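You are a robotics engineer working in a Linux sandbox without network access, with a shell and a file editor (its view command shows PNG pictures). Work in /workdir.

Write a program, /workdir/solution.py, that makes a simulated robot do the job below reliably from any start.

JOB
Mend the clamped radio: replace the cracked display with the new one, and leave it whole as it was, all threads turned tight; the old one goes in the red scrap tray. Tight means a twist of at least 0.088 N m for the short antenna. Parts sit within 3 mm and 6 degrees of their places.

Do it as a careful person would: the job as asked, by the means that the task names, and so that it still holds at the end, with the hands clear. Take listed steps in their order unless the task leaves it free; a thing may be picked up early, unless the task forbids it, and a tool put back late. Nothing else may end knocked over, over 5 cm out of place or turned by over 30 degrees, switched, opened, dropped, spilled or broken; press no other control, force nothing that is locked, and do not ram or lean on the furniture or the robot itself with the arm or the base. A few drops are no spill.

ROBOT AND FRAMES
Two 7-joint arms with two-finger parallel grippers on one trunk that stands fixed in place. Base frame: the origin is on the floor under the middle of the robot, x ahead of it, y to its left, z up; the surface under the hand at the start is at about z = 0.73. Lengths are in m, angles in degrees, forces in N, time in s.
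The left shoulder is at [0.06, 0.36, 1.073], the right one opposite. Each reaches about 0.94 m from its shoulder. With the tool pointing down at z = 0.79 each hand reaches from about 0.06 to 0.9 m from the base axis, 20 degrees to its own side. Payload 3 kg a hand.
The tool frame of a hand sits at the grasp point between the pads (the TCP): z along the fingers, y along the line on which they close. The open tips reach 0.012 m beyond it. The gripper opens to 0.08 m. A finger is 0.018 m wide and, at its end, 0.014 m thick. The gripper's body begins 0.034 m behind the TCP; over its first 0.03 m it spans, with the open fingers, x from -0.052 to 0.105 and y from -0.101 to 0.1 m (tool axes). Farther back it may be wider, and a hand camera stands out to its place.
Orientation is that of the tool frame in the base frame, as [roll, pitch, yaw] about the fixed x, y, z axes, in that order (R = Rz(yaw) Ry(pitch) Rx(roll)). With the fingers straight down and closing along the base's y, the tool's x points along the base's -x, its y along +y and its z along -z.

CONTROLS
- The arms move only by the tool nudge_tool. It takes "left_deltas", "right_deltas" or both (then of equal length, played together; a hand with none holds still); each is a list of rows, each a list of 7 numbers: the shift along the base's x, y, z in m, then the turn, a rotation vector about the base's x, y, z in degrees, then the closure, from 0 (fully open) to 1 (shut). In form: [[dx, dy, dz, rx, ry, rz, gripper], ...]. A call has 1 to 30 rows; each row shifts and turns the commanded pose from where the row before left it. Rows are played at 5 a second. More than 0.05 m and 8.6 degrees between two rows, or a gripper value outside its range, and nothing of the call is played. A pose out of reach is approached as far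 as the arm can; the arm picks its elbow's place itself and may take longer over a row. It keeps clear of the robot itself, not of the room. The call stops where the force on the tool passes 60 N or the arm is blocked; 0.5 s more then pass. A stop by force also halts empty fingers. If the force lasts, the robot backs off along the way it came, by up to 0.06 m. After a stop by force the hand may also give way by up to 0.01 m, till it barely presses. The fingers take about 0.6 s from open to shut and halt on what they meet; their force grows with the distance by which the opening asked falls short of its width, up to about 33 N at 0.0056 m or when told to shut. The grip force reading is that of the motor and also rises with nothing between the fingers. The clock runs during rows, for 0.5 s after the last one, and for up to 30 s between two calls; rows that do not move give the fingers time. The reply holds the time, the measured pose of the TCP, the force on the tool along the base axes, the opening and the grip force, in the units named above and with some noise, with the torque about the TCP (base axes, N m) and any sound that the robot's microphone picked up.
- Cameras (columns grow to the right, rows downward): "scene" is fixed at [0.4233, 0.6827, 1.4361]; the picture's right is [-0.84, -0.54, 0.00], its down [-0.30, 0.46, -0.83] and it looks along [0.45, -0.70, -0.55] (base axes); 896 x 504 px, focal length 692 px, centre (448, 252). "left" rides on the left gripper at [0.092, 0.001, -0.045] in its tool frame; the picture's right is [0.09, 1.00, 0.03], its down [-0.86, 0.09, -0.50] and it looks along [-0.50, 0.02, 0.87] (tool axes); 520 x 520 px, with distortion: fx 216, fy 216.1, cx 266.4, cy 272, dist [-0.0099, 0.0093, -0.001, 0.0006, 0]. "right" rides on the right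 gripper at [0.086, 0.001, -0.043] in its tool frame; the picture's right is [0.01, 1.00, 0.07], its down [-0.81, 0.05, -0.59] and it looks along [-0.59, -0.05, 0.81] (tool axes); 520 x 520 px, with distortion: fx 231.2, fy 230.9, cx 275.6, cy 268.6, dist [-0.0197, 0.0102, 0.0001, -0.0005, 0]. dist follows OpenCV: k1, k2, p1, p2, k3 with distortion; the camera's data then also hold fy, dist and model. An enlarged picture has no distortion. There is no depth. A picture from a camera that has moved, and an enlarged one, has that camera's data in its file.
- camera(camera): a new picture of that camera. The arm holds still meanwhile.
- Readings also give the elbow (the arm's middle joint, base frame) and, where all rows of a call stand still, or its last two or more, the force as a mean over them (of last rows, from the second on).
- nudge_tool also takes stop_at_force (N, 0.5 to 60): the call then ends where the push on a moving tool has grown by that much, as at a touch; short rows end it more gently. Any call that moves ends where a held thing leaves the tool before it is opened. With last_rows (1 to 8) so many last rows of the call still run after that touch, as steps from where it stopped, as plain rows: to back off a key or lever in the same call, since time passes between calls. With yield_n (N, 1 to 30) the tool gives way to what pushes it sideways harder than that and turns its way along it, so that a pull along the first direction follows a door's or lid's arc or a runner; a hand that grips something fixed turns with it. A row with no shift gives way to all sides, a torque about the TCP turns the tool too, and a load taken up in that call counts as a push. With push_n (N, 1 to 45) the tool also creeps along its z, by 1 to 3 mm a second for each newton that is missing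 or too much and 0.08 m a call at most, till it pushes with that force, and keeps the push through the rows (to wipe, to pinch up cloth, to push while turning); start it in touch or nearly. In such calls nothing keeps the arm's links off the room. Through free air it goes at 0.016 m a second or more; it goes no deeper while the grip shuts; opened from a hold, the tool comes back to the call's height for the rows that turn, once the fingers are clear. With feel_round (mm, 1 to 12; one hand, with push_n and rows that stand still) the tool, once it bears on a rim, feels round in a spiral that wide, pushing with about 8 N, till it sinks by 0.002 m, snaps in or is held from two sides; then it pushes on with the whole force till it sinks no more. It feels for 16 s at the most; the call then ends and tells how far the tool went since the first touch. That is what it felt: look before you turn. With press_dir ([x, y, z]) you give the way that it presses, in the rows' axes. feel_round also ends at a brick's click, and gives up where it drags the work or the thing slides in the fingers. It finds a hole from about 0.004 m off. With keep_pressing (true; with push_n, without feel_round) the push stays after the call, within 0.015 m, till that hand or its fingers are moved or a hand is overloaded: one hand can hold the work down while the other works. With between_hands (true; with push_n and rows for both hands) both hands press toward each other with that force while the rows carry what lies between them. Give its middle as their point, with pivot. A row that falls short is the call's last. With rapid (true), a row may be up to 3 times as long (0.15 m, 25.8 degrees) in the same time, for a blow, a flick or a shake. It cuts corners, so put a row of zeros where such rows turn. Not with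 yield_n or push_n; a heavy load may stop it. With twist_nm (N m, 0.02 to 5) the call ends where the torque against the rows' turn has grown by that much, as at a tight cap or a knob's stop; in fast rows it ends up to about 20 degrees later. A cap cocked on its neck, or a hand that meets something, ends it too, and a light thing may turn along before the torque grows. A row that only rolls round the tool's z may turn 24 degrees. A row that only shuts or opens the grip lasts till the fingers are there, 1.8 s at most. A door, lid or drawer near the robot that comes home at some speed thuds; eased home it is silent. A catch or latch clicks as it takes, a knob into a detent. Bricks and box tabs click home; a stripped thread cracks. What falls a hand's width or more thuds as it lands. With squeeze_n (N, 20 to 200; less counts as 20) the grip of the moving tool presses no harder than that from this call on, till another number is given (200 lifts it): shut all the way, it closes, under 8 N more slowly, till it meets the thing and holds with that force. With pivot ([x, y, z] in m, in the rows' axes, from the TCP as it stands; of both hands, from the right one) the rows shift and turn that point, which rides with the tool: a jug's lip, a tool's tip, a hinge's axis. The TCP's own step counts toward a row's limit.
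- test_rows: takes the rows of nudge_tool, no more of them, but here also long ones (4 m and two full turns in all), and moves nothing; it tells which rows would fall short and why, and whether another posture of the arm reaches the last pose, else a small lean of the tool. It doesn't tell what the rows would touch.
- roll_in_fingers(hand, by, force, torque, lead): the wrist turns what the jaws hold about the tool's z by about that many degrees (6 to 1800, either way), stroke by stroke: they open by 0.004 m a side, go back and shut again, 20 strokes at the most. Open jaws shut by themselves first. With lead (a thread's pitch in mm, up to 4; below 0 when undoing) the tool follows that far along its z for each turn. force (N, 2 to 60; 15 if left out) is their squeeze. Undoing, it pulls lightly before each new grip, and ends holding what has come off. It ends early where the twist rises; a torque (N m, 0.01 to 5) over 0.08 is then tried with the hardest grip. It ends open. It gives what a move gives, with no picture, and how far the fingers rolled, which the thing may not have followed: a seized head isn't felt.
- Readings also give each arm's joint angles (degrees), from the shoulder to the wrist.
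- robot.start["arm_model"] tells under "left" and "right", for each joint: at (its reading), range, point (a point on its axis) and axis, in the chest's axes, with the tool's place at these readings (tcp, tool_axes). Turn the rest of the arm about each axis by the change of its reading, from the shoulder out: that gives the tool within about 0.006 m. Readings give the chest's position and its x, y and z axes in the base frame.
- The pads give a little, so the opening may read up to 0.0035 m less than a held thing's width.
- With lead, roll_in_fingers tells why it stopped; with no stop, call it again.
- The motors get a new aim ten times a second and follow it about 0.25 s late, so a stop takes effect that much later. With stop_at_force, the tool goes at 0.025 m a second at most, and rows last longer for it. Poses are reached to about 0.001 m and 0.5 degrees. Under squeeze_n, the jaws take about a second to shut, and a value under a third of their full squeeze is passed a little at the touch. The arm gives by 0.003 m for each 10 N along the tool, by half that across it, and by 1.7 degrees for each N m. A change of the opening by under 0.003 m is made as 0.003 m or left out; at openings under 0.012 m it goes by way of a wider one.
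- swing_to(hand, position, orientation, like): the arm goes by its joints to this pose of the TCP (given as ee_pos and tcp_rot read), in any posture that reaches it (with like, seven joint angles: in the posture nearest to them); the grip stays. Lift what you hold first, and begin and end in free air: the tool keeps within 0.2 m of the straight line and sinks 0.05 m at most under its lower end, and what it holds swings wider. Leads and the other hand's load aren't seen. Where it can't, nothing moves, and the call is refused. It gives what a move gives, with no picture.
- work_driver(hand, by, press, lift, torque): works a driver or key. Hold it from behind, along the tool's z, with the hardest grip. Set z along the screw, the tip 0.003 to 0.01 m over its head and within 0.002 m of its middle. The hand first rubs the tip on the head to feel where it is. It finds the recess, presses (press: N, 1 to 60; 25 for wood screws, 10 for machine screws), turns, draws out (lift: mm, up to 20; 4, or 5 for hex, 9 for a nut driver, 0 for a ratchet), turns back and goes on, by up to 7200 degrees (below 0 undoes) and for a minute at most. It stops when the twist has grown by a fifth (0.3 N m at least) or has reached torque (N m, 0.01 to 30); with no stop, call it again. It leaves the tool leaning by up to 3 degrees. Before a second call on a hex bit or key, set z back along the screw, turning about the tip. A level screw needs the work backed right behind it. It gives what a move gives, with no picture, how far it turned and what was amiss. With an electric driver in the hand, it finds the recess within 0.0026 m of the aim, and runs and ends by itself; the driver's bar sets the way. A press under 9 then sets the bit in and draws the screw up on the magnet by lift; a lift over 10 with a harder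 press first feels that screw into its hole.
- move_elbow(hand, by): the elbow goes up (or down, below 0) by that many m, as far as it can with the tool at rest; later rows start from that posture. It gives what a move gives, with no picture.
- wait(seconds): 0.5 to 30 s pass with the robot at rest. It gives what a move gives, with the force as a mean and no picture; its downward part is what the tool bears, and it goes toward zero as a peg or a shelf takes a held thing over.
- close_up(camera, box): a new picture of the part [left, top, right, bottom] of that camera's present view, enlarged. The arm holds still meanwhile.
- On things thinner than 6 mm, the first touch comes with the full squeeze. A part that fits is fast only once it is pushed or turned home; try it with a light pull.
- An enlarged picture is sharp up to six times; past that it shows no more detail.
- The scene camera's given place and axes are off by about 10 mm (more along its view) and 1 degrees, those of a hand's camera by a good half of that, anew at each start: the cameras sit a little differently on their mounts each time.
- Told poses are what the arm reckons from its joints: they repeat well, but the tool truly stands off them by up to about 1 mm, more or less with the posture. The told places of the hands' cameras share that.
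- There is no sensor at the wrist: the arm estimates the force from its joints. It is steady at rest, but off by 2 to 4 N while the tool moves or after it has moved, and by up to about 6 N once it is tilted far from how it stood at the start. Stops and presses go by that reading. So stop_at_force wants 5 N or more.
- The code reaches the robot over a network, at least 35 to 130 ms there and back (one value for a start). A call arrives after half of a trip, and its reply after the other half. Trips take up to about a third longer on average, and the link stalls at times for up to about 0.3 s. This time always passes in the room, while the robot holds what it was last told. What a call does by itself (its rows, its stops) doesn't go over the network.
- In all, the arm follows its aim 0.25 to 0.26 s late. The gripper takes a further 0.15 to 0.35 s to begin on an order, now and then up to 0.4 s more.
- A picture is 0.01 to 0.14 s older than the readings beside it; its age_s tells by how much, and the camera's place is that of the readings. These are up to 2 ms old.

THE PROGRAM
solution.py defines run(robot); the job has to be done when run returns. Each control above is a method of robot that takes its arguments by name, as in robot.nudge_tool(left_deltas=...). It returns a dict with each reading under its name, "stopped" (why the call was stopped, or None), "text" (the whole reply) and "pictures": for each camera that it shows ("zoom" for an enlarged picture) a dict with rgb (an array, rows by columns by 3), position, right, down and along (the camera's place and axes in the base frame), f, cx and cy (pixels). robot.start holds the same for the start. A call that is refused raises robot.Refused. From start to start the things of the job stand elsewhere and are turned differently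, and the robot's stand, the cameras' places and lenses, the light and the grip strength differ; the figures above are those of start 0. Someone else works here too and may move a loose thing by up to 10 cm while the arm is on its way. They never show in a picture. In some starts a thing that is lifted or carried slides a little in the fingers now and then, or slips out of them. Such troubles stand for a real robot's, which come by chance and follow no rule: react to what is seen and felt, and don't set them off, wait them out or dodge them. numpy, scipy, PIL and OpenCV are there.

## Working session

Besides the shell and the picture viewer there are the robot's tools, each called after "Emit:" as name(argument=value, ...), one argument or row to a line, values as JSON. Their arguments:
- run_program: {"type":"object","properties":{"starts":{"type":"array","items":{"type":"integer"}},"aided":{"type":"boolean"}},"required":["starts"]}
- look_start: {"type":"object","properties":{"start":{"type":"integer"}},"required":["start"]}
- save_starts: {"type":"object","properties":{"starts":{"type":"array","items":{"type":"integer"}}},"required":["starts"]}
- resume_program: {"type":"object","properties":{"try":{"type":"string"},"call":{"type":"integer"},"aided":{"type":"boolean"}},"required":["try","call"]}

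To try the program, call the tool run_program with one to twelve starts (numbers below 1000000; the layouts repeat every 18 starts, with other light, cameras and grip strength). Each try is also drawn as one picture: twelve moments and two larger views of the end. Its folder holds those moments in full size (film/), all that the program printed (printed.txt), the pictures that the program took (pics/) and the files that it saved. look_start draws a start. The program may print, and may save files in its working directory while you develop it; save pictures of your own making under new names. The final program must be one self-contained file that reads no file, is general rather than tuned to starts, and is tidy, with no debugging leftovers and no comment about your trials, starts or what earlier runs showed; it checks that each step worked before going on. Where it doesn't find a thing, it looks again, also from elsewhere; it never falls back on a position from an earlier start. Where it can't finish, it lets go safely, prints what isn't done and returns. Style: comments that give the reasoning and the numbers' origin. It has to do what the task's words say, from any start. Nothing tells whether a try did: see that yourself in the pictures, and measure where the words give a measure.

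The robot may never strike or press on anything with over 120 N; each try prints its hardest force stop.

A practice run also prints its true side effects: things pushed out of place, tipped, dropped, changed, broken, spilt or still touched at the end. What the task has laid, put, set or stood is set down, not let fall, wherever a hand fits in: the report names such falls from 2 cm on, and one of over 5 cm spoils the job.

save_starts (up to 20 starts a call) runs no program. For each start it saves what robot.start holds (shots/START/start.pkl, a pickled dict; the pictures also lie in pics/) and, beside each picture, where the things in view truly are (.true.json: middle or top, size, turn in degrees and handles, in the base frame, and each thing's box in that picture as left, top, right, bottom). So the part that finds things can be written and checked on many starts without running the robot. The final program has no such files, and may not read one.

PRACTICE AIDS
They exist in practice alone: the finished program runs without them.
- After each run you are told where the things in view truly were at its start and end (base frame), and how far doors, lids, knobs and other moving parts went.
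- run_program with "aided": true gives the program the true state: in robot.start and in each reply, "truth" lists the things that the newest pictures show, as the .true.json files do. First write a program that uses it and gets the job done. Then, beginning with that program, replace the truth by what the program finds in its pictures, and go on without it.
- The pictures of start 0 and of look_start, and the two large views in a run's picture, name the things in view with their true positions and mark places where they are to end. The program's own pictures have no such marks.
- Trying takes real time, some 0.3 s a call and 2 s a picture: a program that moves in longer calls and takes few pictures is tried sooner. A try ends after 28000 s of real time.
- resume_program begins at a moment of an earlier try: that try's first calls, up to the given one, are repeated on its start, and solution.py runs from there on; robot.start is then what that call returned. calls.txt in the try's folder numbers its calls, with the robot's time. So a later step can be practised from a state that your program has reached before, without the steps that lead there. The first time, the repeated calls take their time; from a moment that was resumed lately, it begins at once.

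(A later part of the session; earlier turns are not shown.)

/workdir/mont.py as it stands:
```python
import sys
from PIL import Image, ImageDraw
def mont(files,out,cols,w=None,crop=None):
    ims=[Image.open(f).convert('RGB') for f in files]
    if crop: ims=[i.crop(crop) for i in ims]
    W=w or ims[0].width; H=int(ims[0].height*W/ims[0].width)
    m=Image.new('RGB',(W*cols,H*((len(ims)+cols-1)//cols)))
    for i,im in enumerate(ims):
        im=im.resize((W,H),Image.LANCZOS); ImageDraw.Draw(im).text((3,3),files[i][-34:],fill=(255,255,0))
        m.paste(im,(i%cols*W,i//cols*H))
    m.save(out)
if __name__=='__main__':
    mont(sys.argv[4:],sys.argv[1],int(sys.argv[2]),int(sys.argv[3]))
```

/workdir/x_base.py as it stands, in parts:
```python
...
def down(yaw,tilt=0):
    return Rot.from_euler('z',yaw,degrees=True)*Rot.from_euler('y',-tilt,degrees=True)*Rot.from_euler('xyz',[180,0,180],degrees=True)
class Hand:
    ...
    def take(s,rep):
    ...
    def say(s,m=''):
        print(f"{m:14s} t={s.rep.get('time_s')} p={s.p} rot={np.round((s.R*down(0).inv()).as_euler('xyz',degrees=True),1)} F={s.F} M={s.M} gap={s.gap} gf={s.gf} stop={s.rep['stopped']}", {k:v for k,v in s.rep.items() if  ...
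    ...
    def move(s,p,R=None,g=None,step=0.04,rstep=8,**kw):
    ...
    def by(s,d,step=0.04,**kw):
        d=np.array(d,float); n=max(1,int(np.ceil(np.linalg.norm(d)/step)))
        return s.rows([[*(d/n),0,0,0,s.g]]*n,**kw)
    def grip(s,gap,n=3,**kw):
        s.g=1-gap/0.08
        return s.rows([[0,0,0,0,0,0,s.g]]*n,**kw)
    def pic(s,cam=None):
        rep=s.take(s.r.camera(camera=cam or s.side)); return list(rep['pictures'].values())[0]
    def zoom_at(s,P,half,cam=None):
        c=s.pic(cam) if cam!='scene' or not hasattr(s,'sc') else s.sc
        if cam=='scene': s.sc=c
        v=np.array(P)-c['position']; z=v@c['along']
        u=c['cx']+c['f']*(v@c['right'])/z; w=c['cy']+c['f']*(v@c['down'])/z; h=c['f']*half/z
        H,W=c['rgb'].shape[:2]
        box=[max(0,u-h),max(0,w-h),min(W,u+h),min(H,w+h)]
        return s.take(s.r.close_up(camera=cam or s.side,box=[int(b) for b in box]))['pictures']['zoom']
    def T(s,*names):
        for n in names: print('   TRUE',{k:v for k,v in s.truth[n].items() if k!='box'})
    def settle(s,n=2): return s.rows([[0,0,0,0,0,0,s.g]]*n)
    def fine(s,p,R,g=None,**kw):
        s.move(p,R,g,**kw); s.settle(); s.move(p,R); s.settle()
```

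Emit:
resume_program(
  try="005_start3",
  call=187,
  aided=true,
)

```text
start 3: the program ran to its end; ended at 692 s after 306 calls; force stops 2, the hardest at 70 N; side effects: none; picture: runs/007_start3/film.png
truly, at the start (base frame, m): new display middle [0.681, 0.127, 0.746], turned 142.0 degrees; radio housing middle [0.618, 0.053, 0.82], turned -92.0 degrees; channel knob middle [0.625, 0.05, 0.891], turned -92.0 degrees; volume knob middle [0.624, 0.032, 0.89], turned -92.0 degrees; short antenna middle [0.626, 0.073, 0.924], turned -92.0 degrees; cracked display middle [0.611, 0.053, 0.851], turned -92.0 degrees; red scrap tray top [0.503, -0.098, 0.729], turned 93.0 degrees; brush cap middle [0.573, 0.377, 0.744], turned 66.0 degrees; swab tube middle [0.629, 0.46, 0.758], turned -44.0 degrees; dusting brush middle [0.573, 0.497, 0.763], turned -110.0 degrees
truly, at the end (base frame, m): new display middle [0.68, 0.127, 0.746], turned 145.0 degrees; radio housing middle [0.619, 0.053, 0.82], turned -92.0 degrees; channel knob middle [0.846, -0.231, 0.733], turned -159.0 degrees; volume knob middle [0.716, 0.074, 0.734], turned -153.0 degrees; cracked display middle [0.611, 0.053, 0.851], turned -92.0 degrees; red scrap tray top [0.503, -0.098, 0.729], turned 93.0 degrees; scrap tray middle [0.503, -0.098, 0.736], turned 93.0 degrees; display holder middle [0.678, -0.147, 0.734], turned 34.0 degrees; leaflet middle [0.911, 0.098, 0.854], turned -89.0 degrees; antenna holder middle [0.758, 0.234, 0.738], turned -65.0 degrees; brush cap middle [0.573, 0.377, 0.744], turned 66.0 degrees
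left hand): the force on the tool changed by as much as was asked; the commanded pose now lies on the row's line, as far along as the tool got None
[0, 0]         t=671.8 p=[0.6254 0.0321 0.9069] rot=[ -0.3   0.1 -92.1] F=[-1.5 -0.2  1.5] M=[ 0.12 -0.17  0.03] gap=0.0 gf=39.3 stop=stopped in row 17 (left hand): the force on the tool changed by as much as was asked; the commanded pose now lies on the row's line, as far along as the tool got {'stops so far': '2, the hardest at 70 N', 'stopped in row 17 (left hand)': "the force on the tool changed by as much as was asked; the commanded pose now lies on the row's line, as far along as the tool got"}
     dz 0.0109
      !! 679.8 stopped in row 13 (left hand): the force on the tool changed by as much as was asked; the commanded pose now lies on the row's line, as far along as the tool got None
push           t=680.7 p=[0.6255 0.0318 0.9068] rot=[  0.    0.4 -92.1] F=[-0.5  0.7  1.9] M=[ 0.18 -0.01 -0.06] gap=0.0 gf=39.1 stop=None {'stops so far': '2, the hardest at 70 N'}
push           t=681.7 p=[0.6255 0.0308 0.9071] rot=[  0.    0.2 -92.1] F=[-1.   0.2  7.9] M=[ 0.28  0.03 -0.14] gap=0.0 gf=39.3 stop=None {'stops so far': '2, the hardest at 70 N'}
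push           t=682.7 p=[0.6259 0.0308 0.9069] rot=[  0.1   0.2 -92. ] F=[-0.9  2.3 11.7] M=[ 0.17  0.15 -0.04] gap=0.0 gf=39.2 stop=None {'stops so far': '2, the hardest at 70 N'}
push           t=683.7 p=[0.6261 0.0313 0.9072] rot=[  0.3   0.2 -92. ] F=[-2.   3.2 14.7] M=[ 0.19  0.06 -0.03] gap=0.0 gf=38.9 stop=None {'stops so far': '2, the hardest at 70 N'}
push           t=684.7 p=[0.6264 0.0311 0.9072] rot=[  0.4   0.2 -92. ] F=[-1.9  2.5 18. ] M=[0.33 0.03 0.01] gap=0.0 gf=38.5 stop=None {'stops so far': '2, the hardest at 70 N'}
push           t=685.7 p=[0.6275 0.0313 0.9071] rot=[  0.6   0.1 -92. ] F=[-1.   2.7 19.8] M=[ 0.31 -0.05  0.05] gap=0.0 gf=39.2 stop=None {'stops so far': '2, the hardest at 70 N'}
push           t=686.6 p=[0.6298 0.0303 0.9069] rot=[  0.9   0.  -92.1] F=[ 5.2  1.  21.7] M=[ 0.23 -0.07 -0.01] gap=0.0 gf=39.7 stop=None {'stops so far': '2, the hardest at 70 N'}
      !! 689.6 None thud
open           t=689.6 p=[0.625  0.0314 0.9072] rot=[ -0.3   0.1 -92.1] F=[-1.   1.1  0.3] M=[-0.03 -0.1  -0.1 ] gap=0.036 gf=0.0 stop=None {'heard': 'thud', 'stops so far': '2, the hardest at 70 N'}
   TRUE {'name': 'volume knob', 'centre': [0.716, 0.074, 0.734], 'size': [0.018, 0.018, 0.017], 'yaw': -153.0, 'tilt': 87, 'foot_top_z': [0.722, 0.747]}
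```

```bash
cd /workdir; grep -v 'changed by as much as was asked; the commanded pose now lies on the row.s line, as far along as the tool got None' runs/007_start3/printed.txt | sed 's/stop=None//; s/{}//; s/  */ /g; s/stop=stopped.*/STOP/; s/ M=[^]]*]//; s/{.stops so.*//' | cut -c1-230 | head -105; python3 mont.py pics/a.png 3 420 $(ls runs/007_start3/pics/*zoom.png | tail -6)
```

```text
at t=285.7 p=[0.6063 0.0532 0.8675] rot=[-0.1 -0.1 -2.1] F=[-0.2 -0.7 2.9] gap=0.064 gf=0.1 
grip t=287.7 p=[0.6064 0.0532 0.8675] rot=[-0.1 -0.2 -2.1] F=[-0.1 -0.8 3.3] gap=0.0601 gf=19.6 
pull t=289.0 p=[0.6058 0.0537 0.868 ] rot=[ 0. 0. -2.1] F=[ 0.6 -1.3 -4.4] gap=0.0601 gf=19.3 
pull t=290.2 p=[0.6064 0.0535 0.8682] rot=[ 0.1 0.2 -2.1] F=[ 1.6 -2.2 -13.5] gap=0.0601 gf=19.4 
pull t=291.4 p=[0.6064 0.0535 0.8682] rot=[ 0.1 0.1 -2.1] F=[ 2.5 -2.9 -19.2] gap=0.0601 gf=19.1 
 !! 292.7 None pop, pop
pull t=292.7 p=[0.6069 0.0533 0.8785] rot=[-0.1 -0.2 -2.1] F=[1.1 1. 0.2] gap=0.0601 gf=19.3 {'heard': 'pop, pop'}
 TRUE {'name': 'cracked display', 'centre': [0.611, 0.053, 0.851], 'size': [0.042, 0.011, 0.04], 'yaw': -92.0, 'tilt': 0, 'foot_top_z': [0.83, 0.871]}
[0, 0] t=304.6 p=[0.6064 0.053 0.8687] rot=[ 0. 0. -2.1] F=[-0.1 -1.5 0.2] gap=0.0601 gf=19.4 STOP
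 dz 0.0012
[-0.001, 0] t=314.5 p=[0.6058 0.0523 0.8687] rot=[ 0. 0. -2.1] F=[-0.1 0.9 1.1] gap=0.0601 gf=19.4 STOP
 dz 0.0012
[-0.002, 0] t=324.3 p=[0.6052 0.0535 0.8686] rot=[-0.1 0. -1.7] F=[ 3. 0.5 -0.1] gap=0.0601 gf=19.6 STOP
 dz 0.0011
[0, 0.001] t=333.7 p=[0.6056 0.0536 0.8685] rot=[-0.1 0.1 -2.3] F=[0.7 0.9 1. ] gap=0.0601 gf=19.5 STOP
 dz 0.001
[0, 0.002] t=343.6 p=[0.6066 0.0538 0.8687] rot=[-0.2 -0.1 -2.3] F=[ 1. -3.8 0.2] gap=0.0601 gf=19.1 STOP
 dz 0.0012
[0, 0.003] t=351.1 p=[0.606 0.0541 0.8793] rot=[-0.1 -0.2 -2.4] F=[ 1.1 -1. -0.2] gap=0.0601 gf=19.7 STOP
 dz 0.0118
[0, -0.002] t=360.7 p=[0.607 0.0519 0.869 ] rot=[ 0.1 0. -1.8] F=[-0.2 1.7 0.1] gap=0.0601 gf=19.6 STOP
 dz 0.0015
[0, 0] t=370.5 p=[0.6065 0.0531 0.8688] rot=[-0.5 0. -2.1] F=[-0.7 1.5 1.1] gap=0.0601 gf=19.5 STOP
 dz 0.0013
 TRUE {'name': 'cracked display', 'centre': [0.611, 0.053, 0.851], 'size': [0.042, 0.011, 0.04], 'yaw': -92.0, 'tilt': 0, 'foot_top_z': [0.83, 0.871]}
home t=378.6 p=[0.6065 0.0529 0.8687] rot=[-0.4 -0.3 -1.9] F=[0.6 0.3 1.3] gap=0.0601 gf=19.1 STOP
 TRUE {'name': 'cracked display', 'centre': [0.611, 0.053, 0.851], 'size': [0.042, 0.011, 0.04], 'yaw': -92.0, 'tilt': 0, 'foot_top_z': [0.83, 0.871]}
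 !! 383.7 None thud, thud
grip t=392.0 p=[0.6179 0.0516 0.9468] rot=[ 0.5 0. -1.9] F=[ 1. -0.3 -0.6] gap=0.0 gf=39.4 
[0, 0] t=405.4 p=[0.6177 0.0536 0.9056] rot=[ 0.2 -0.3 -1.9] F=[1. 0.1 0.9] gap=0.0 gf=39.2 STOP
 dz 0.0364
[-0.0015, 0] t=416.7 p=[0.6156 0.0528 0.9054] rot=[-0.1 0. -1.8] F=[ 0. -0.5 1.2] gap=0.0 gf=38.8 STOP
 dz 0.0362
[-0.003, 0] t=427.9 p=[0.6147 0.0523 0.9046] rot=[ 0.1 0. -1.7] F=[ 0.6 0.1 -0.3] gap=0.0 gf=39.0 STOP
 dz 0.0354
[0.0015, 0] t=439.2 p=[0.6189 0.0528 0.9056] rot=[-0.3 -0.2 -2.2] F=[-1.4 0.8 0. ] gap=0.0 gf=39.8 STOP
 dz 0.0364
[0.003, 0] t=450.5 p=[0.621 0.0529 0.9056] rot=[-0. -0.1 -2.2] F=[1.3 0. 1.2] gap=0.0 gf=39.7 STOP
 dz 0.0364
[0, 0.0015] t=461.7 p=[0.6176 0.0549 0.9054] rot=[-0.2 0.3 -2.1] F=[1.1 0.6 0.3] gap=0.0 gf=39.0 STOP
 dz 0.0362
[0, 0.003] t=472.9 p=[0.6174 0.0563 0.9054] rot=[-0.2 0.3 -2.2] F=[-0.2 -0.2 1.4] gap=0.0 gf=39.2 STOP
 dz 0.0362
[0, 0] t=484.3 p=[0.6177 0.0532 0.9054] rot=[-0.2 -0.2 -2.3] F=[0.3 0.3 1.5] gap=0.0 gf=39.8 STOP
 dz 0.0362
 TRUE {'name': 'radio housing', 'centre': [0.618, 0.053, 0.82], 'size': [0.06, 0.039, 0.121], 'yaw': -91.0, 'tilt': 0, 'foot_top_z': [0.76, 0.881]}
home t=494.4 p=[0.6172 0.0529 0.9056] rot=[-0.1 -0.1 -1.9] F=[-1. 0.4 2.4] gap=0.0 gf=39.2 STOP
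 TRUE {'name': 'radio housing', 'centre': [0.618, 0.053, 0.82], 'size': [0.06, 0.039, 0.121], 'yaw': -91.0, 'tilt': 0, 'foot_top_z': [0.76, 0.881]}
grip t=511.9 p=[0.7214 0.0998 0.7404] rot=[ -0.2 -0.1 -92.1] F=[-1.1 -1.6 1.1] gap=0.0218 gf=51.4 
[0, 0] t=524.3 p=[0.6253 0.0501 0.9076] rot=[ 0.1 0.3 -92.1] F=[ 1. -0.2 1. ] gap=0.0218 gf=50.7 STOP
 dz 0.0116
[-0.001, 0] t=533.1 p=[0.6238 0.0502 0.9074] rot=[ 0.1 -0.2 -92.2] F=[-0.1 0.8 0.5] gap=0.0218 gf=50.4 STOP
 dz 0.0114
[-0.002, 0] t=541.9 p=[0.6228 0.0505 0.9073] rot=[ 0.1 -0.2 -92.2] F=[0.1 0.2 0.7] gap=0.0218 gf=51.3 STOP
 dz 0.0113
[0.003, 0] t=550.5 p=[0.6279 0.0499 0.9076] rot=[ -0.1 0.2 -92.1] F=[1.2 0.2 0.6] gap=0.0218 gf=51.0 STOP
 dz 0.0116
[0, 0.001] t=559.2 p=[0.6247 0.0516 0.9074] rot=[ 0.1 -0.2 -92.1] F=[1.2 0.8 0.7] gap=0.0218 gf=51.2 STOP
 dz 0.0114
[0, 0.002] t=567.8 p=[0.6254 0.0525 0.9074] rot=[ 0.2 -0.2 -92.2] F=[-0.1 0.1 0.8] gap=0.0218 gf=50.5 STOP
 dz 0.0114
[0, 0] t=576.4 p=[0.6253 0.0504 0.9075] rot=[ 0.3 -0.2 -92.2] F=[-1.1 -1.6 -0.5] gap=0.0218 gf=50.2 STOP
 dz 0.0115
push t=585.3 p=[0.6256 0.05 0.9075] rot=[ -0. -0.2 -91.9] F=[-1.3 -0.6 3.9] gap=0.0218 gf=50.6 
push t=586.3 p=[0.6256 0.05 0.9075] rot=[ -0. -0.2 -91.9] F=[-2.6 0.2 7.8] gap=0.0218 gf=50.9 
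push t=587.3 p=[0.6257 0.05 0.9075] rot=[ -0. -0.2 -91.9] F=[-4. 1. 11.5] gap=0.0218 gf=51.6 
push t=588.3 p=[0.6257 0.0499 0.9075] rot=[ 0.1 -0.2 -91.9] F=[-5.4 1.9 15.3] gap=0.0218 gf=50.9 
push t=589.3 p=[0.6257 0.0499 0.9075] rot=[ 0.1 -0.2 -91.9] F=[-6.8 2.7 19.1] gap=0.0218 gf=50.9 
push t=590.2 p=[0.6258 0.0496 0.9074] rot=[ 0.2 -0.2 -91.9] F=[-7.6 2.9 22.5] gap=0.0218 gf=51.7 
push t=591.2 p=[0.6258 0.0495 0.9074] rot=[ 0.3 -0.3 -91.9] F=[-7.4 2.5 26.2] gap=0.0218 gf=50.9 
open t=593.4 p=[0.6254 0.0505 0.9056] rot=[ 0.1 -0.3 -91.9] F=[0.9 0.2 1. ] gap=0.0358 gf=0.0 
 TRUE {'name': 'channel knob', 'centre': [0.634, 0.046, 0.888], 'size': [0.014, 0.014, 0.02], 'yaw': -19.0, 'tilt': 90, 'foot_top_z': [0.878, 0.898]}
 !! 601.9 stopped in row 9 (left hand): the force on the tool passed its limit at 70 N (the readings are from after the stop); the commanded pose is now the measured one None
 !! 603.8 stopped in row 3 (left hand): the force on the tool passed its limit at 65 N (the readings are from after the stop); the commanded pose is now the measured one None
grip t=606.4 p=[0.7159 0.0717 0.8451] rot=[ -6. -1.6 -93.2] F=[-0.2 1.5 0.5] gap=0.0 gf=39.4 
[0, 0] t=618.6 p=[0.6252 0.0315 0.9071] rot=[ 0.3 -0.2 -92.1] F=[-0.1 0.5 0.4] gap=0.0 gf=38.9 STOP
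 dz 0.0111
[-0.001, 0] t=627.5 p=[0.6236 0.0317 0.9071] rot=[ 0.1 0.2 -92.1] F=[0.3 0.2 0. ] gap=0.0 gf=39.1 STOP
 dz 0.0111
[-0.002, 0] t=636.4 p=[0.6231 0.0318 0.9068] rot=[ 0. 0.3 -92.1] F=[-1.1 0.5 0.8] gap=0.0 gf=39.2 STOP
 dz 0.0108
[0.003, 0] t=645.4 p=[0.6279 0.0313 0.9071] rot=[ 0.2 -0.1 -92.1] F=[ 0.1 -0.8 0.6] gap=0.0 gf=39.5 STOP
 dz 0.0111
[0, 0.001] t=654.4 p=[0.625 0.0327 0.9071] rot=[ 0. 0.2 -91.7] F=[ 0.9 -0.5 0.8] gap=0.0 gf=39.1 STOP
 dz 0.0111
[0, 0.002] t=663.2 p=[0.6247 0.0333 0.907 ] rot=[ 0.1 0.4 -92.1] F=[0.5 0.5 0.9] gap=0.0 gf=38.6 STOP
 dz 0.011
[0, 0] t=671.8 p=[0.6254 0.0321 0.9069] rot=[ -0.3 0.1 -92.1] F=[-1.5 -0.2 1.5] gap=0.0 gf=39.3 STOP
 dz 0.0109
push t=680.7 p=[0.6255 0.0318 0.9068] rot=[ 0. 0.4 -92.1] F=[-0.5 0.7 1.9] gap=0.0 gf=39.1 
push t=681.7 p=[0.6255 0.0308 0.9071] rot=[ 0. 0.2 -92.1] F=[-1. 0.2 7.9] gap=0.0 gf=39.3 
push t=682.7 p=[0.6259 0.0308 0.9069] rot=[ 0.1 0.2 -92. ] F=[-0.9 2.3 11.7] gap=0.0 gf=39.2 
push t=683.7 p=[0.6261 0.0313 0.9072] rot=[ 0.3 0.2 -92. ] F=[-2. 3.2 14.7] gap=0.0 gf=38.9 
push t=684.7 p=[0.6264 0.0311 0.9072] rot=[ 0.4 0.2 -92. ] F=[-1.9 2.5 18. ] gap=0.0 gf=38.5 
push t=685.7 p=[0.6275 0.0313 0.9071] rot=[ 0.6 0.1 -92. ] F=[-1. 2.7 19.8] gap=0.0 gf=39.2 
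push t=686.6 p=[0.6298 0.0303 0.9069] rot=[ 0.9 0. -92.1] F=[ 5.2 1. 21.7] gap=0.0 gf=39.7 
 !! 689.6 None thud
open t=689.6 p=[0.625 0.0314 0.9072] rot=[ -0.3 0.1 -92.1] F=[-1. 1.1 0.3] gap=0.036 gf=0.0 {'heard': 'thud', 'stops so far': '2, the hardest at 70 N'}
 TRUE {'name': 'volume knob', 'centre': [0.716, 0.074, 0.734], 'size': [0.018, 0.018, 0.017], 'yaw': -153.0, 'tilt': 87, 'foot_top_z': [0.722, 0.747]}
```

View /workdir/pics/a.png

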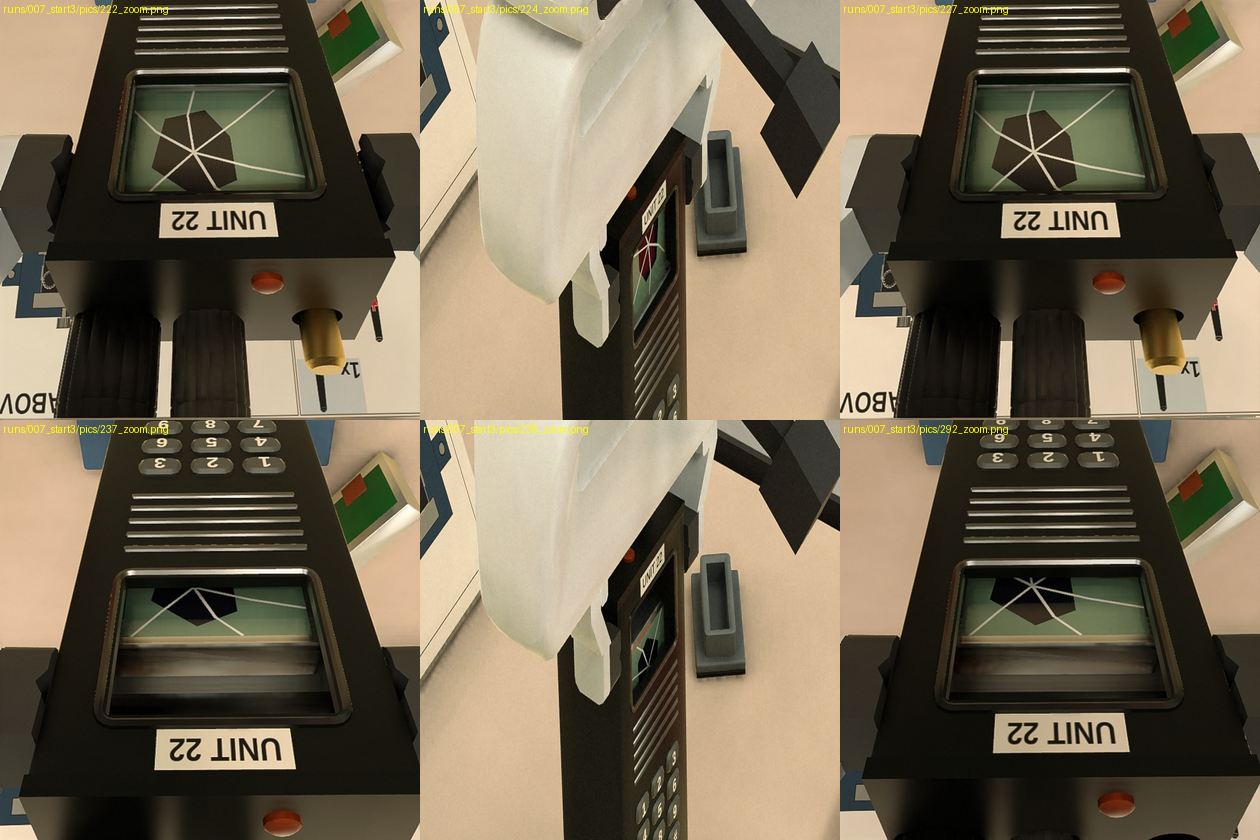

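```bash
cd /workdir
cat > show.sh <<'EOF'
#!/bin/bash
grep -v 'as far along as the tool got None' $1/printed.txt | sed 's/stop=None//; s/{}//; s/  */ /g; s/stop=stopped.*/STOP/; s/ M=[^]]*]//; s/{.stops so.*//; s/ gf=[0-9.]*//' | cut -c1-200
EOF
chmod +x show.sh
cat x_base.py > solution.py; cat >> solution.py <<'EOF'
def run(robot):
    L=Hand(robot,'left'); zt=L.truth['new display']['foot_top_z'][0]; home={}
    yaw=L.truth['radio housing']['yaw']+90
    def put(xy,z,R,name,op):
        L.fine([*xy,L.p[2]],R); L.move([*xy,z+0.006],R); L.settle()
        assert L.gap>0.005
        L.by([0,0,-0.012],step=0.001,stop_at_force=5); home[name]=home.get(name,())+(L.p.copy(),)
        L.grip(op); L.move([*xy,zt+0.23],R); L.settle()
    def probe(P,R,offs,up,f,step=0.001):
        for off in offs:
            L.fine(P+[*off,up],R); L.move(P+[*off,-0.004],R,step=step,stop_at_force=f)
            print('  off',off,'d',np.round((L.p-P)*1000,1),'F',L.F,L.rep.get('heard'))
            L.move([*L.p[:2],P[2]+up],R,step=5*step)
    a=L.truth['short antenna']; A=np.array([*a['centre'][:2],a['foot_top_z'][1]-0.022]); R=down(yaw)
    L.fine(A+[0,0,0.05],R,g=0.5); L.fine(A,R); L.grip(0,squeeze_n=20); L.say('ant'); A=L.p.copy(); home['short antenna']=(A,)
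    L.take(robot.roll_in_fingers(hand='left',by=-1800,force=20,lead=-0.75)); L.say('roll')
    L.by([0,0,0.03]); L.settle(); L.pic(); L.T('short antenna')
    h=L.p[2]-L.truth['short antenna']['foot_top_z'][0]
    put((0.60,0.27),zt+h,R,'short antenna',0.04)
    for name,xy in (('volume knob',(0.50,0.2)),('channel knob',(0.50,0.26))):
        k=L.truth[name]; R=down(yaw-90); P=np.array([*k['centre'][:2],k['foot_top_z'][0]+0.015])
        L.fine([*P[:2],L.p[2]],R,g=0.55); L.fine(P,R,step=0.01)
        L.grip(0,squeeze_n=200); L.say('grip'); home[name]=(L.p.copy(),)
        L.by([0,0,0.04],step=0.002)
        put(xy,zt+0.015,R,name,0.04)
    name='radio housing'
    k=L.truth[name]; R=down(yaw); P=np.array([*k['centre'][:2],k['foot_top_z'][1]-0.012])
    L.fine([*P[:2],L.p[2]],R,g=0); L.fine(P,R,step=0.01)
    L.grip(0,squeeze_n=200); L.say('grip'); home[name]=(L.p.copy(),)
    L.by([0,0,0.15],step=0.01)
    put((0.47,0.1),zt+k['size'][2]-0.012,R,name,0.08)
    name='cracked display'
    k=L.truth[name]; P=np.array([*k['centre'][:2],k['foot_top_z'][1]-0.004])+[-0.004,0,0]
    L.fine([*P[:2],L.p[2]],R,g=0.2); L.fine(P,R,step=0.005,stop_at_force=8); L.say('at'); print(P); L.zoom_at(P,0.04); L.zoom_at(P,0.06,'scene')
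    L.grip(0,squeeze_n=200); L.say('grip'); P=L.p.copy()
    for i in range(5):
        L.by([0,0,0.003],step=0.001); L.say('pull')
    L.fine(P+[0,0,0.02],R); L.zoom_at(P,0.04); L.T(name); L.zoom_at(P,0.06,'scene')
    probe(P,R,([0,0],[-.001,0],[-.002,0],[0,.001],[0,.002],[0,.003],[0,-.002],[0,0]),0.016,6)
    L.zoom_at(P,0.04); L.T(name)
    L.by([0,0,-0.03],step=0.001,stop_at_force=20); L.say('home'); L.grip(0.06); L.pic(); L.T(name)
    L.by([0,0,0.08]); L.settle()
    name='radio housing'; P,Q=home[name]
    L.fine([*Q[:2],L.p[2]],R,g=0); L.fine(Q,R,step=0.01); L.grip(0,squeeze_n=200); L.say('grip')
    L.fine([*Q[:2],P[2]+0.16],R)
    probe(P,R,([0,0],[-.0015,0],[-.003,0],[0.0015,0],[0.003,0],[0,.0015],[0,.003],[0,0]),0.145,7,0.005)
    L.pic(); L.T(name)
    L.by([0,0,-0.135],step=0.005,stop_at_force=10);L.by([0,0,-0.025],step=0.001,stop_at_force=20); L.say('home'); L.grip(0.08); L.pic(); L.T(name)
    L.by([0,0,0.08]); L.settle()
    for name in ('channel knob','volume knob'):
        P,Q=home[name]; R=down(yaw-90)
        L.fine([*Q[:2],L.p[2]],R,g=0.5); L.fine(Q,R,step=0.02); L.grip(0); L.say('grip'); L.fine([*Q[:2],P[2]+0.05],R)
        probe(P,R,([0,0],[-.001,0],[-.002,0],[0.003,0],[0,.001],[0,.002],[0,0]),0.022,5)
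        L.fine(P+[0,0,0.02],R)
        L.by([0,0,-0.028],step=0.001,stop_at_force=5)
        for i in range(7):
            L.by([0,0,-0.002],step=0.001); print('  push',np.round((L.p-P)*1000,1),L.F,L.rep.get('heard'))
        L.by([0,0,0.008]); L.grip(0.036); L.say('open'); L.pic(); L.T(name); L.by([0,0,0.05]); L.settle()
    name='short antenna'; P,Q=home[name]; R=down(yaw)
    L.fine([*Q[:2],L.p[2]],R,g=0.5); L.fine(Q,R,step=0.02); L.grip(0); L.say('grip'); L.fine([*Q[:2],P[2]+0.05],R); L.fine(P+[0,0,0.05],R)
    probe(P,R,([0,0],[-.001,0],[-.002,0],[0.003,0],[0,.001],[0,.002],[0,0]),0.018,5)
    L.fine(P+[0,0,0.015],R); L.by([0,0,-0.02],step=0.001,stop_at_force=5); L.pic(); L.T(name)
    L.take(robot.roll_in_fingers(hand='left',by=1800,force=20,lead=0.75,torque=0.11)); L.say('roll'); print(L.rep['text'][-300:])
    L.pic(); L.T(name); L.by([0,0,0.06])
EOF
```

```text
(no output)
```

Emit:
run_program(
  starts=[25],
  aided=true,
)

```text
start 25: the program crashed; ended at 93 s after 19 calls; force stops 0; side effects: none; picture: runs/008_start25/film.png
truly, at the start (base frame, m): new display middle [0.624, -0.07, 0.712], turned 46.0 degrees; radio housing middle [0.599, 0.111, 0.786], turned -96.0 degrees; channel knob middle [0.605, 0.108, 0.857], turned -96.0 degrees; volume knob middle [0.604, 0.09, 0.856], turned -96.0 degrees; short antenna middle [0.607, 0.13, 0.89], turned -96.0 degrees; cracked display middle [0.592, 0.111, 0.816], turned -96.0 degrees; red scrap tray top [0.483, -0.071, 0.696], turned 98.0 degrees; brush cap middle [0.576, 0.473, 0.712], turned 138.0 degrees; tube cap middle [0.445, 0.473, 0.702], turned 73.0 degrees; air blower middle [0.719, 0.448, 0.744], turned -151.0 degrees; battery pocket middle [0.536, -0.485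, 0.762], turned -77.0 degrees; swab tube middle [0.652, 0.53, 0.727], turned -141.0 degrees
truly, at the end (base frame, m): 
ant            t=11.0 p=[0.607  0.1301 0.9111] rot=[ 0.2 -0.1 -6.1] F=[-0.5  0.   0.7] M=[ 0.06 -0.07 -0.11] gap=0.0133 gf=20.6 stop=None {}
roll           t=83.4 p=[0.6072 0.1296 0.9134] rot=[ 0.3  0.  73.9] F=[-0.4 -0.1  0.4] M=[ 0.09 -0.15 -0.03] gap=0.0224 gf=0.1 stop=None {'fingers rolled': -980.0, 'strokes': 6}
   TRUE {'name': 'short antenna', 'centre': [0.607, 0.13, 0.89], 'size': [0.016, 0.016, 0.086], 'yaw': -96.0, 'tilt': 0, 'foot_top_z': [0.847, 0.933]}
      !! 87.0 stopped in row 4 (left hand): the held thing left the tool; the commanded pose is now the measured one None
Traceback (most recent call last):
  File "solution.py", line 71, in run
    put((0.60,0.27),zt+h,R,'short antenna',0.04)
    ~~~^^^^^^^^^^^^^^^^^^^^^^^^^^^^^^^^^^^^^^^^^
  File "solution.py", line 58, in put
    assert L.gap>0.005
           ^^^^^^^^^^^
AssertionError
```

```bash
cd /workdir; d=$(ls -d runs/* | tail -1); ./show.sh $d; python3 mont.py pics/a.png 3 420 $(ls $d/pics/*zoom.png | tail -6)
```

```text
ant t=11.0 p=[0.607 0.1301 0.9111] rot=[ 0.2 -0.1 -6.1] F=[-0.5 0. 0.7] gap=0.0133 
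roll t=83.4 p=[0.6072 0.1296 0.9134] rot=[ 0.3 0. 73.9] F=[-0.4 -0.1 0.4] gap=0.0224 {'fingers rolled': -980.0, 'strokes': 6}
 TRUE {'name': 'short antenna', 'centre': [0.607, 0.13, 0.89], 'size': [0.016, 0.016, 0.086], 'yaw': -96.0, 'tilt': 0, 'foot_top_z': [0.847, 0.933]}
 !! 87.0 stopped in row 4 (left hand): the held thing left the tool; the commanded pose is now the measured one None
Traceback (most recent call last):
 File "solution.py", line 71, in run
 put((0.60,0.27),zt+h,R,'short antenna',0.04)
 ~~~^^^^^^^^^^^^^^^^^^^^^^^^^^^^^^^^^^^^^^^^^
 File "solution.py", line 58, in put
 assert L.gap>0.005
 ^^^^^^^^^^^
AssertionErrorls: cannot access 'runs/008_start25/pics/*zoom.png': No such file or directory
Traceback (most recent call last):
  File "/workdir/mont.py", line 13, in <module>
    mont(sys.argv[4:],sys.argv[1],int(sys.argv[2]),int(sys.argv[3]))
    ~~~~^^^^^^^^^^^^^^^^^^^^^^^^^^^^^^^^^^^^^^^^^^^^^^^^^^^^^^^^^^^^
  File "/workdir/mont.py", line 6, in mont
    W=w or ims[0].width; H=int(ims[0].height*W/ims[0].width)
                               ~~~^^^
IndexError: list index out of range
```

```bash
cd /workdir
python3 - <<'EOF'
s=open('/workdir/solution.py').read()
s=s.replace("""    L.take(robot.roll_in_fingers(hand='left',by=-1800,force=20,lead=-0.75)); L.say('roll')
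""","""    for i in range(6):
        L.take(robot.roll_in_fingers(hand='left',by=-360,force=60,lead=-0.75)); L.say('roll'); L.pic(); L.T('short antenna')
        if L.gap<0.016: break
    assert L.gap<0.016
""").replace("force=20,lead=0.75,torque=0.11)); L.say('roll'); print(L.rep['text'][-300:])","force=20,lead=0.75,torque=0.11)); L.say('roll'); L.pic(); L.T(name)\n    L.take(robot.roll_in_fingers(hand='left',by=1800,force=20,lead=0.75,torque=0.11)); L.say('roll'); print(L.rep['text'][-200:]); L.g=0.6")
open('/workdir/solution.py','w').write(s)
EOF
```

```text
(no output)
```

Emit:
run_program(
  starts=[25],
  aided=true,
)

```text
start 25: the program ran to its end; ended at 755 s after 452 calls; force stops 0; side effects: none; picture: runs/009_start25/film.png
truly, at the start (base frame, m): new display middle [0.624, -0.07, 0.712], turned 46.0 degrees; radio housing middle [0.599, 0.111, 0.786], turned -96.0 degrees; channel knob middle [0.605, 0.108, 0.857], turned -96.0 degrees; volume knob middle [0.604, 0.09, 0.856], turned -96.0 degrees; short antenna middle [0.607, 0.13, 0.89], turned -96.0 degrees; cracked display middle [0.592, 0.111, 0.816], turned -96.0 degrees; red scrap tray top [0.483, -0.071, 0.696], turned 98.0 degrees; brush cap middle [0.576, 0.473, 0.712], turned 138.0 degrees; tube cap middle [0.445, 0.473, 0.702], turned 73.0 degrees; air blower middle [0.719, 0.448, 0.744], turned -151.0 degrees; battery pocket middle [0.536, -0.485, 0.762], turned -77.0 degrees; swab tube middle [0.652, 0.53, 0.727], turned -141.0 degrees
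truly, at the end (base frame, m): 
one
      !! 636.2 stopped in row 21 (left hand): the force on the tool changed by as much as was asked; the commanded pose now lies on the row's line, as far along as the tool got None
  push [ 0.1 -0.2  0.9] [-0.3 -0.4  5.9] None
  push [ 0.1 -0.2  0.9] [-2.   0.9 10.2] None
  push [ 0.1 -0.2  0.9] [-3.7  1.8 14.5] None
  push [ 0.1 -0.2  0.8] [-5.1  2.7 18.7] None
  push [ 0.2 -0.3  0.8] [-6.9  4.2 23.3] None
  push [ 0.1 -0.3  0.7] [-7.9  4.9 27.1] None
  push [ 0.1 -0.4  0.7] [-9.7  5.9 31.2] None
open           t=646.5 p=[0.6034 0.09   0.8628] rot=[ -0.3   0.3 -96. ] F=[ 1.3 -0.6  1.6] M=[0.02 0.04 0.15] gap=0.036 gf=0.1 stop=None {}
   TRUE {'name': 'volume knob', 'centre': [0.604, 0.09, 0.856], 'size': [0.018, 0.018, 0.017], 'yaw': -96.0, 'tilt': 0, 'foot_top_z': [0.847, 0.864]}
grip           t=660.6 p=[0.6001 0.2703 0.7898] rot=[ 0.  0. -6.] F=[0.3 0.  1.1] M=[ 0.   -0.07  0.16] gap=0.0 gf=25.9 stop=None {}
  off [0, 0] d [ 0.4  0.3 -4. ] F [0.7 0.2 2.2] None
  off [-0.001, 0] d [-0.8 -0.1 -5. ] F [ 0.5 -0.6  1.9] None
  off [-0.002, 0] d [-2.5 -0.4 -3.7] F [-0.2 -0.6  1.9] None
  off [0.003, 0] d [ 3.4  0.1 -3.9] F [0.4 0.2 1.5] None
  off [0, 0.001] d [ 0.5  1.4 -4.8] F [ 0.3 -0.4  0.6] None
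  off [0, 0.002] d [-0.4  1.9 -5.1] F [0.9 0.2 2. ] None
  off [0, 0] d [ 0.   0.8 -4.8] F [-0.1  0.4  1.9] None
   TRUE {'name': 'short antenna', 'centre': [0.607, 0.13, 0.89], 'size': [0.016, 0.016, 0.086], 'yaw': -96.0, 'tilt': 0, 'foot_top_z': [0.847, 0.933]}
      !! 751.5 the jaws are shut, and hold nothing None
roll           t=751.5 p=[0.6071 0.1299 0.9055] rot=[ 0.  0. -6.] F=[ 0.8 -0.2  1.5] M=[0.12 0.02 0.13] gap=0.0 gf=26.4 stop=the jaws are shut, and hold nothing {'fingers rolled': 0.0, 'strokes': 0}
   TRUE {'name': 'short antenna', 'centre': [0.607, 0.13, 0.89], 'size': [0.016, 0.016, 0.086], 'yaw': -96.0, 'tilt': 0, 'foot_top_z': [0.847, 0.933]}
      !! 753.7 the jaws are shut, and hold nothing None
roll           t=753.7 p=[0.6071 0.1299 0.9055] rot=[ 0.  0. -6.] F=[ 0.9 -0.2  1.5] M=[0.1  0.01 0.12] gap=0.0 gf=25.8 stop=the jaws are shut, and hold nothing {'fingers rolled': 0.0, 'strokes': 0}
ow: [0.149, -0.342, 1.387]
chest position: [0.0, 0.0, 1.073]
chest axes: [[1.0, 0.0, 0.0], [0.0, 1.0, 0.0], [0.0, 0.0, 1.0]]
fingers rolled: 0.0
strokes: 0
stopped: the jaws are shut, and hold nothing
   TRUE {'name': 'short antenna', 'centre': [0.607, 0.13, 0.89], 'size': [0.016, 0.016, 0.086], 'yaw': -96.0, 'tilt': 0, 'foot_top_z': [0.847, 0.933]}
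```

```bash
cd /workdir; d=$(ls -d runs/* | tail -1); ./show.sh $d | sed "s/'size.*'yaw/'yaw/"; python3 mont.py pics/a.png 3 420 $(ls $d/pics/*zoom.png | tail -6)
```

```text
ant t=11.0 p=[0.607 0.1301 0.9111] rot=[ 0.2 -0.1 -6.1] F=[-0.5 0. 0.7] gap=0.0133 
roll t=44.7 p=[0.607 0.1303 0.9122] rot=[ 0.4 0.7 -6.3] F=[ 0.7 0.3 -0.2] gap=0.0224 {'fingers rolled': -360.0, 'strokes': 3}
 TRUE {'name': 'short antenna', 'centre': [0.607, 0.13, 0.89], 'yaw': -96.0, 'tilt': 0, 'foot_top_z': [0.847, 0.933]}
roll t=79.9 p=[0.6074 0.1303 0.9137] rot=[ 0. 1.5 -6.2] F=[ 0.4 0.4 -1. ] gap=0.0224 {'fingers rolled': -360.0, 'strokes': 4}
 TRUE {'name': 'short antenna', 'centre': [0.607, 0.13, 0.89], 'yaw': -96.0, 'tilt': 0, 'foot_top_z': [0.847, 0.933]}
roll t=114.8 p=[0.6077 0.1302 0.915 ] rot=[ 0.1 1.9 -6. ] F=[ 0.2 -0.2 0.4] gap=0.0224 {'fingers rolled': -360.0, 'strokes': 4}
 TRUE {'name': 'short antenna', 'centre': [0.607, 0.13, 0.89], 'yaw': -96.0, 'tilt': 0, 'foot_top_z': [0.847, 0.933]}
 !! 134.4 it has come off its thread and is still held None
roll t=134.4 p=[0.609 0.1295 0.9208] rot=[ 1.7 0.1 84.5] F=[ 0. -0.7 -2. ] gap=0.0133 stop=it has come off its thread and is still held {'fingers rolled': -270.0, 'strokes': 3}
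 TRUE {'name': 'short antenna', 'centre': [0.607, 0.13, 0.89], 'yaw': -96.0, 'tilt': 0, 'foot_top_z': [0.847, 0.933]}
 TRUE {'name': 'short antenna', 'centre': [0.607, 0.13, 0.89], 'yaw': -96.0, 'tilt': 0, 'foot_top_z': [0.847, 0.933]}
grip t=163.8 p=[0.6033 0.0903 0.8619] rot=[ 0.2 -0.2 -96.1] F=[-1.7 0.5 0.8] gap=0.0171 
 !! 168.3 None pop
grip t=194.4 p=[0.6049 0.1074 0.862 ] rot=[ 0.1 0.1 -95.9] F=[ 0.3 -0.8 1.6] gap=0.0133 
 !! 198.9 None pop
grip t=225.7 p=[0.5991 0.1116 0.8352] rot=[-0.2 0.2 -5.9] F=[ 0.8 -0.1 -0.2] gap=0.0588 
at t=253.2 p=[0.5881 0.1114 0.8327] rot=[-0.3 -0.1 -5.9] F=[ 0.3 -1.1 -0.6] gap=0.064 
[0.588 0.111 0.833]
grip t=255.4 p=[0.5882 0.1117 0.8328] rot=[-0.1 -0.2 -5.8] F=[1. 2. 0.7] gap=0.0409 
pull t=256.6 p=[0.5878 0.1116 0.8361] rot=[-0.1 -0.2 -5.7] F=[ 1. 2.8 -1.8] gap=0.0409 
pull t=257.8 p=[0.5878 0.1114 0.8388] rot=[-0.3 -0.2 -5.8] F=[ 0.3 0.5 -1.4] gap=0.0409 
pull t=259.0 p=[0.588 0.1112 0.8425] rot=[-0.3 -0.2 -5.8] F=[ 1. -0.3 -2. ] gap=0.0409 
pull t=260.1 p=[0.5879 0.1113 0.8449] rot=[-0.3 -0.1 -5.8] F=[ 1. -0.1 -1.7] gap=0.0409 
pull t=261.3 p=[0.5877 0.1114 0.8481] rot=[-0.3 -0.1 -5.8] F=[ 1.1 0.3 -1.3] gap=0.0409 
 TRUE {'name': 'cracked display', 'centre': [0.592, 0.111, 0.816], 'yaw': -96.0, 'tilt': 0, 'foot_top_z': [0.796, 0.837]}
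 off [0, 0] d [ 0.3 -0.3 0.1] F [ 1.1 -0.9 0. ] None
 off [-0.001, 0] d [-0.1 -0.1 5.5] F [1.1 0.2 0.2] None
 off [-0.002, 0] d [-1.3 -0.7 6.6] F [ 0.2 -0.4 1.9] None
 off [0, 0.001] d [0.1 1. 0.1] F [ 1.6 -0.8 1.3] None
 off [0, 0.002] d [-0.1 1.2 -0.1] F [ 0.5 -2.7 1.4] None
 off [0, 0.003] d [0.2 2. 6.7] F [ 0. -2.7 1.7] None
 off [0, -0.002] d [ 0.3 -1.7 7.5] F [0.4 0. 1.5] None
 off [0, 0] d [0.7 0.4 0. ] F [ 0.3 -0.4 0.7] None
 TRUE {'name': 'cracked display', 'centre': [0.592, 0.111, 0.816], 'yaw': -96.0, 'tilt': 0, 'foot_top_z': [0.796, 0.837]}
home t=340.2 p=[0.5883 0.1119 0.8326] rot=[-0.3 -0.1 -6.1] F=[ 1.1 -1. 1.3] gap=0.0406 STOP
 TRUE {'name': 'cracked display', 'centre': [0.592, 0.111, 0.816], 'yaw': -96.0, 'tilt': 0, 'foot_top_z': [0.796, 0.837]}
grip t=355.2 p=[0.4715 0.1001 0.8011] rot=[-0.2 0. -6.1] F=[ 0.2 -1.1 0.8] gap=0.0592 
 off [0, 0] d [ 0. -0.7 -0.2] F [ 0.5 -0.6 0.3] None
 off [-0.0015, 0] d [-0.2 -0.3 -0.2] F [3.6 0. 0.9] None
 off [-0.003, 0] d [-1.6 0.4 45.3] F [ 7.8 -1.5 -1.9] None
 off [0.0015, 0] d [ 1.8 -0.6 110.6] F [ 0.5 -0.5 0.2] None
 off [0.003, 0] d [ 3.6 -0.2 110.9] F [ 1.1 -0.8 0.6] None
 off [0, 0.0015] d [ 0.9 1.1 78.7] F [ 1.1 -1.9 1.6] None
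 off [0, 0.003] d [-0.3 1.6 78.5] F [ 0.6 -2.1 1.8] None
 off [0, 0] d [ 0.4 0.1 78.3] F [-0.3 -0.6 0.7] None
 TRUE {'name': 'radio housing', 'centre': [0.599, 0.111, 0.786], 'yaw': -96.0, 'tilt': 0, 'foot_top_z': [0.726, 0.847]}
home t=444.8 p=[0.6 0.1109 0.8344] rot=[ 0.1 0. -5.9] F=[-0.3 -0.2 1. ] gap=0.0592 STOP
 TRUE {'name': 'radio housing', 'centre': [0.599, 0.111, 0.786], 'yaw': -96.0, 'tilt': 0, 'foot_top_z': [0.726, 0.847]}
grip t=461.4 p=[0.4993 0.2602 0.7068] rot=[ -0.1 -0.3 -96.4] F=[1.1 0.3 1. ] gap=0.0133 
 off [0, 0] d [0.3 0.1 0.7] F [ 1.7 -1.1 1.1] None
 off [-0.001, 0] d [-0.2 0. 2.3] F [1.6 0.3 0.6] None
 off [-0.002, 0] d [-1.5 -0.7 10.5] F [ 0.8 -0.7 1.1] None
 off [0.003, 0] d [ 2.8 -0.4 11.2] F [ 1.1 -0.1 1.1] None
 off [0, 0.001] d [-0.3 0.4 0.9] F [ 1.4 -0.1 2.3] None
 off [0, 0.002] d [-1. 2.6 11. ] F [ 0.4 -0.7 1.1] None
 off [0, 0] d [-0.1 0.1 0.7] F [ 0.6 -0.3 1.4] None
 push [-0.1 -0.3 9.3] [-0.4 0.2 4.1] None
 push [-0.1 -0.2 9.1] [-2. 1.3 8.2] None
 push [-0.1 -0.1 3. ] [1.4 1.3 0.7] None
 push [0. 0. 0.8] [1.4 1. 1.2] None
 push [0.1 0. 0.6] [-0.2 1.8 6.2] None
 push [0.2 0. 0.6] [-0.5 2. 7.8] None
 push [0.2 0.1 0.5] [ 0.7 1.6 11.2] None
open t=549.5 p=[0.6047 0.1073 0.8648] rot=[ 0. 0. -96.2] F=[0.7 0.5 0. ] gap=0.0364 
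 TRUE {'name': 'channel knob', 'centre': [0.605, 0.108, 0.857], 'yaw': -96.0, 'tilt': 0, 'foot_top_z': [0.847, 0.867]}
grip t=562.9 p=[0.5014 0.1992 0.7071] rot=[ 0.1 0. -96. ] F=[ 0.6 -0.2 1.1] gap=0.0171 
 off [0, 0] d [0.3 0. 1.1] F [ 0.3 -0.8 2.1] None
 off [-0.001, 0] d [-0.4 -0.6 8.6] F [ 0.3 -0.1 0.4] None
 off [-0.002, 0] d [-2.4 0.5 11.6] F [ 0.5 -0.4 0.3] None
 off [0.003, 0] d [ 2.8 -0.1 11.4] F [0.1 0. 1.4] None
 off [0, 0.001] d [-0.1 1. 10.3] F [-0.7 -0.8 1.7] None
 off [0, 0.002] d [-0.2 2.5 11.3] F [ 1.2 -0.3 1.7] None
 off [0, 0] d [-0.1 0.1 8.8] F [ 0. -0.9 1.2] None
 push [ 0.1 -0.2 0.9] [-0.3 -0.4 5.9] None
 push [ 0.1 -0.2 0.9] [-2. 0.9 10.2] None
 push [ 0.1 -0.2 0.9] [-3.7 1.8 14.5] None
 push [ 0.1 -0.2 0.8] [-5.1 2.7 18.7] None
 push [ 0.2 -0.3 0.8] [-6.9 4.2 23.3] None
 push [ 0.1 -0.3 0.7] [-7.9 4.9 27.1] None
 push [ 0.1 -0.4 0.7] [-9.7 5.9 31.2] None
open t=646.5 p=[0.6034 0.09 0.8628] rot=[ -0.3 0.3 -96. ] F=[ 1.3 -0.6 1.6] gap=0.036 
 TRUE {'name': 'volume knob', 'centre': [0.604, 0.09, 0.856], 'yaw': -96.0, 'tilt': 0, 'foot_top_z': [0.847, 0.864]}
grip t=660.6 p=[0.6001 0.2703 0.7898] rot=[ 0. 0. -6.] F=[0.3 0. 1.1] gap=0.0 
 off [0, 0] d [ 0.4 0.3 -4. ] F [0.7 0.2 2.2] None
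 off [-0.001, 0] d [-0.8 -0.1 -5. ] F [ 0.5 -0.6 1.9] None
 off [-0.002, 0] d [-2.5 -0.4 -3.7] F [-0.2 -0.6 1.9] None
 off [0.003, 0] d [ 3.4 0.1 -3.9] F [0.4 0.2 1.5] None
 off [0, 0.001] d [ 0.5 1.4 -4.8] F [ 0.3 -0.4 0.6] None
 off [0, 0.002] d [-0.4 1.9 -5.1] F [0.9 0.2 2. ] None
 off [0, 0] d [ 0. 0.8 -4.8] F [-0.1 0.4 1.9] None
 TRUE {'name': 'short antenna', 'centre': [0.607, 0.13, 0.89], 'yaw': -96.0, 'tilt': 0, 'foot_top_z': [0.847, 0.933]}
 !! 751.5 the jaws are shut, and hold nothing None
roll t=751.5 p=[0.6071 0.1299 0.9055] rot=[ 0. 0. -6.] F=[ 0.8 -0.2 1.5] gap=0.0 stop=the jaws are shut, and hold nothing {'fingers rolled': 0.0, 'strokes': 0}
 TRUE {'name': 'short antenna', 'centre': [0.607, 0.13, 0.89], 'yaw': -96.0, 'tilt': 0, 'foot_top_z': [0.847, 0.933]}
 !! 753.7 the jaws are shut, and hold nothing None
roll t=753.7 p=[0.6071 0.1299 0.9055] rot=[ 0. 0. -6.] F=[ 0.9 -0.2 1.5] gap=0.0 stop=the jaws are shut, and hold nothing {'fingers rolled': 0.0, 'strokes': 0}
ow: [0.149, -0.342, 1.387]
chest position: [0.0, 0.0, 1.073]
chest axes: [[1.0, 0.0, 0.0], [0.0, 1.0, 0.0], [0.0, 0.0, 1.0]]
fingers rolled: 0.0
strokes: 0
stopped: the jaws are shut, and hold nothing
 TRUE {'name': 'short antenna', 'centre': [0.607, 0.13, 0.89], 'yaw': -96.0, 'tilt': 0, 'foot_top_z': [0.847, 0.933]}
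```

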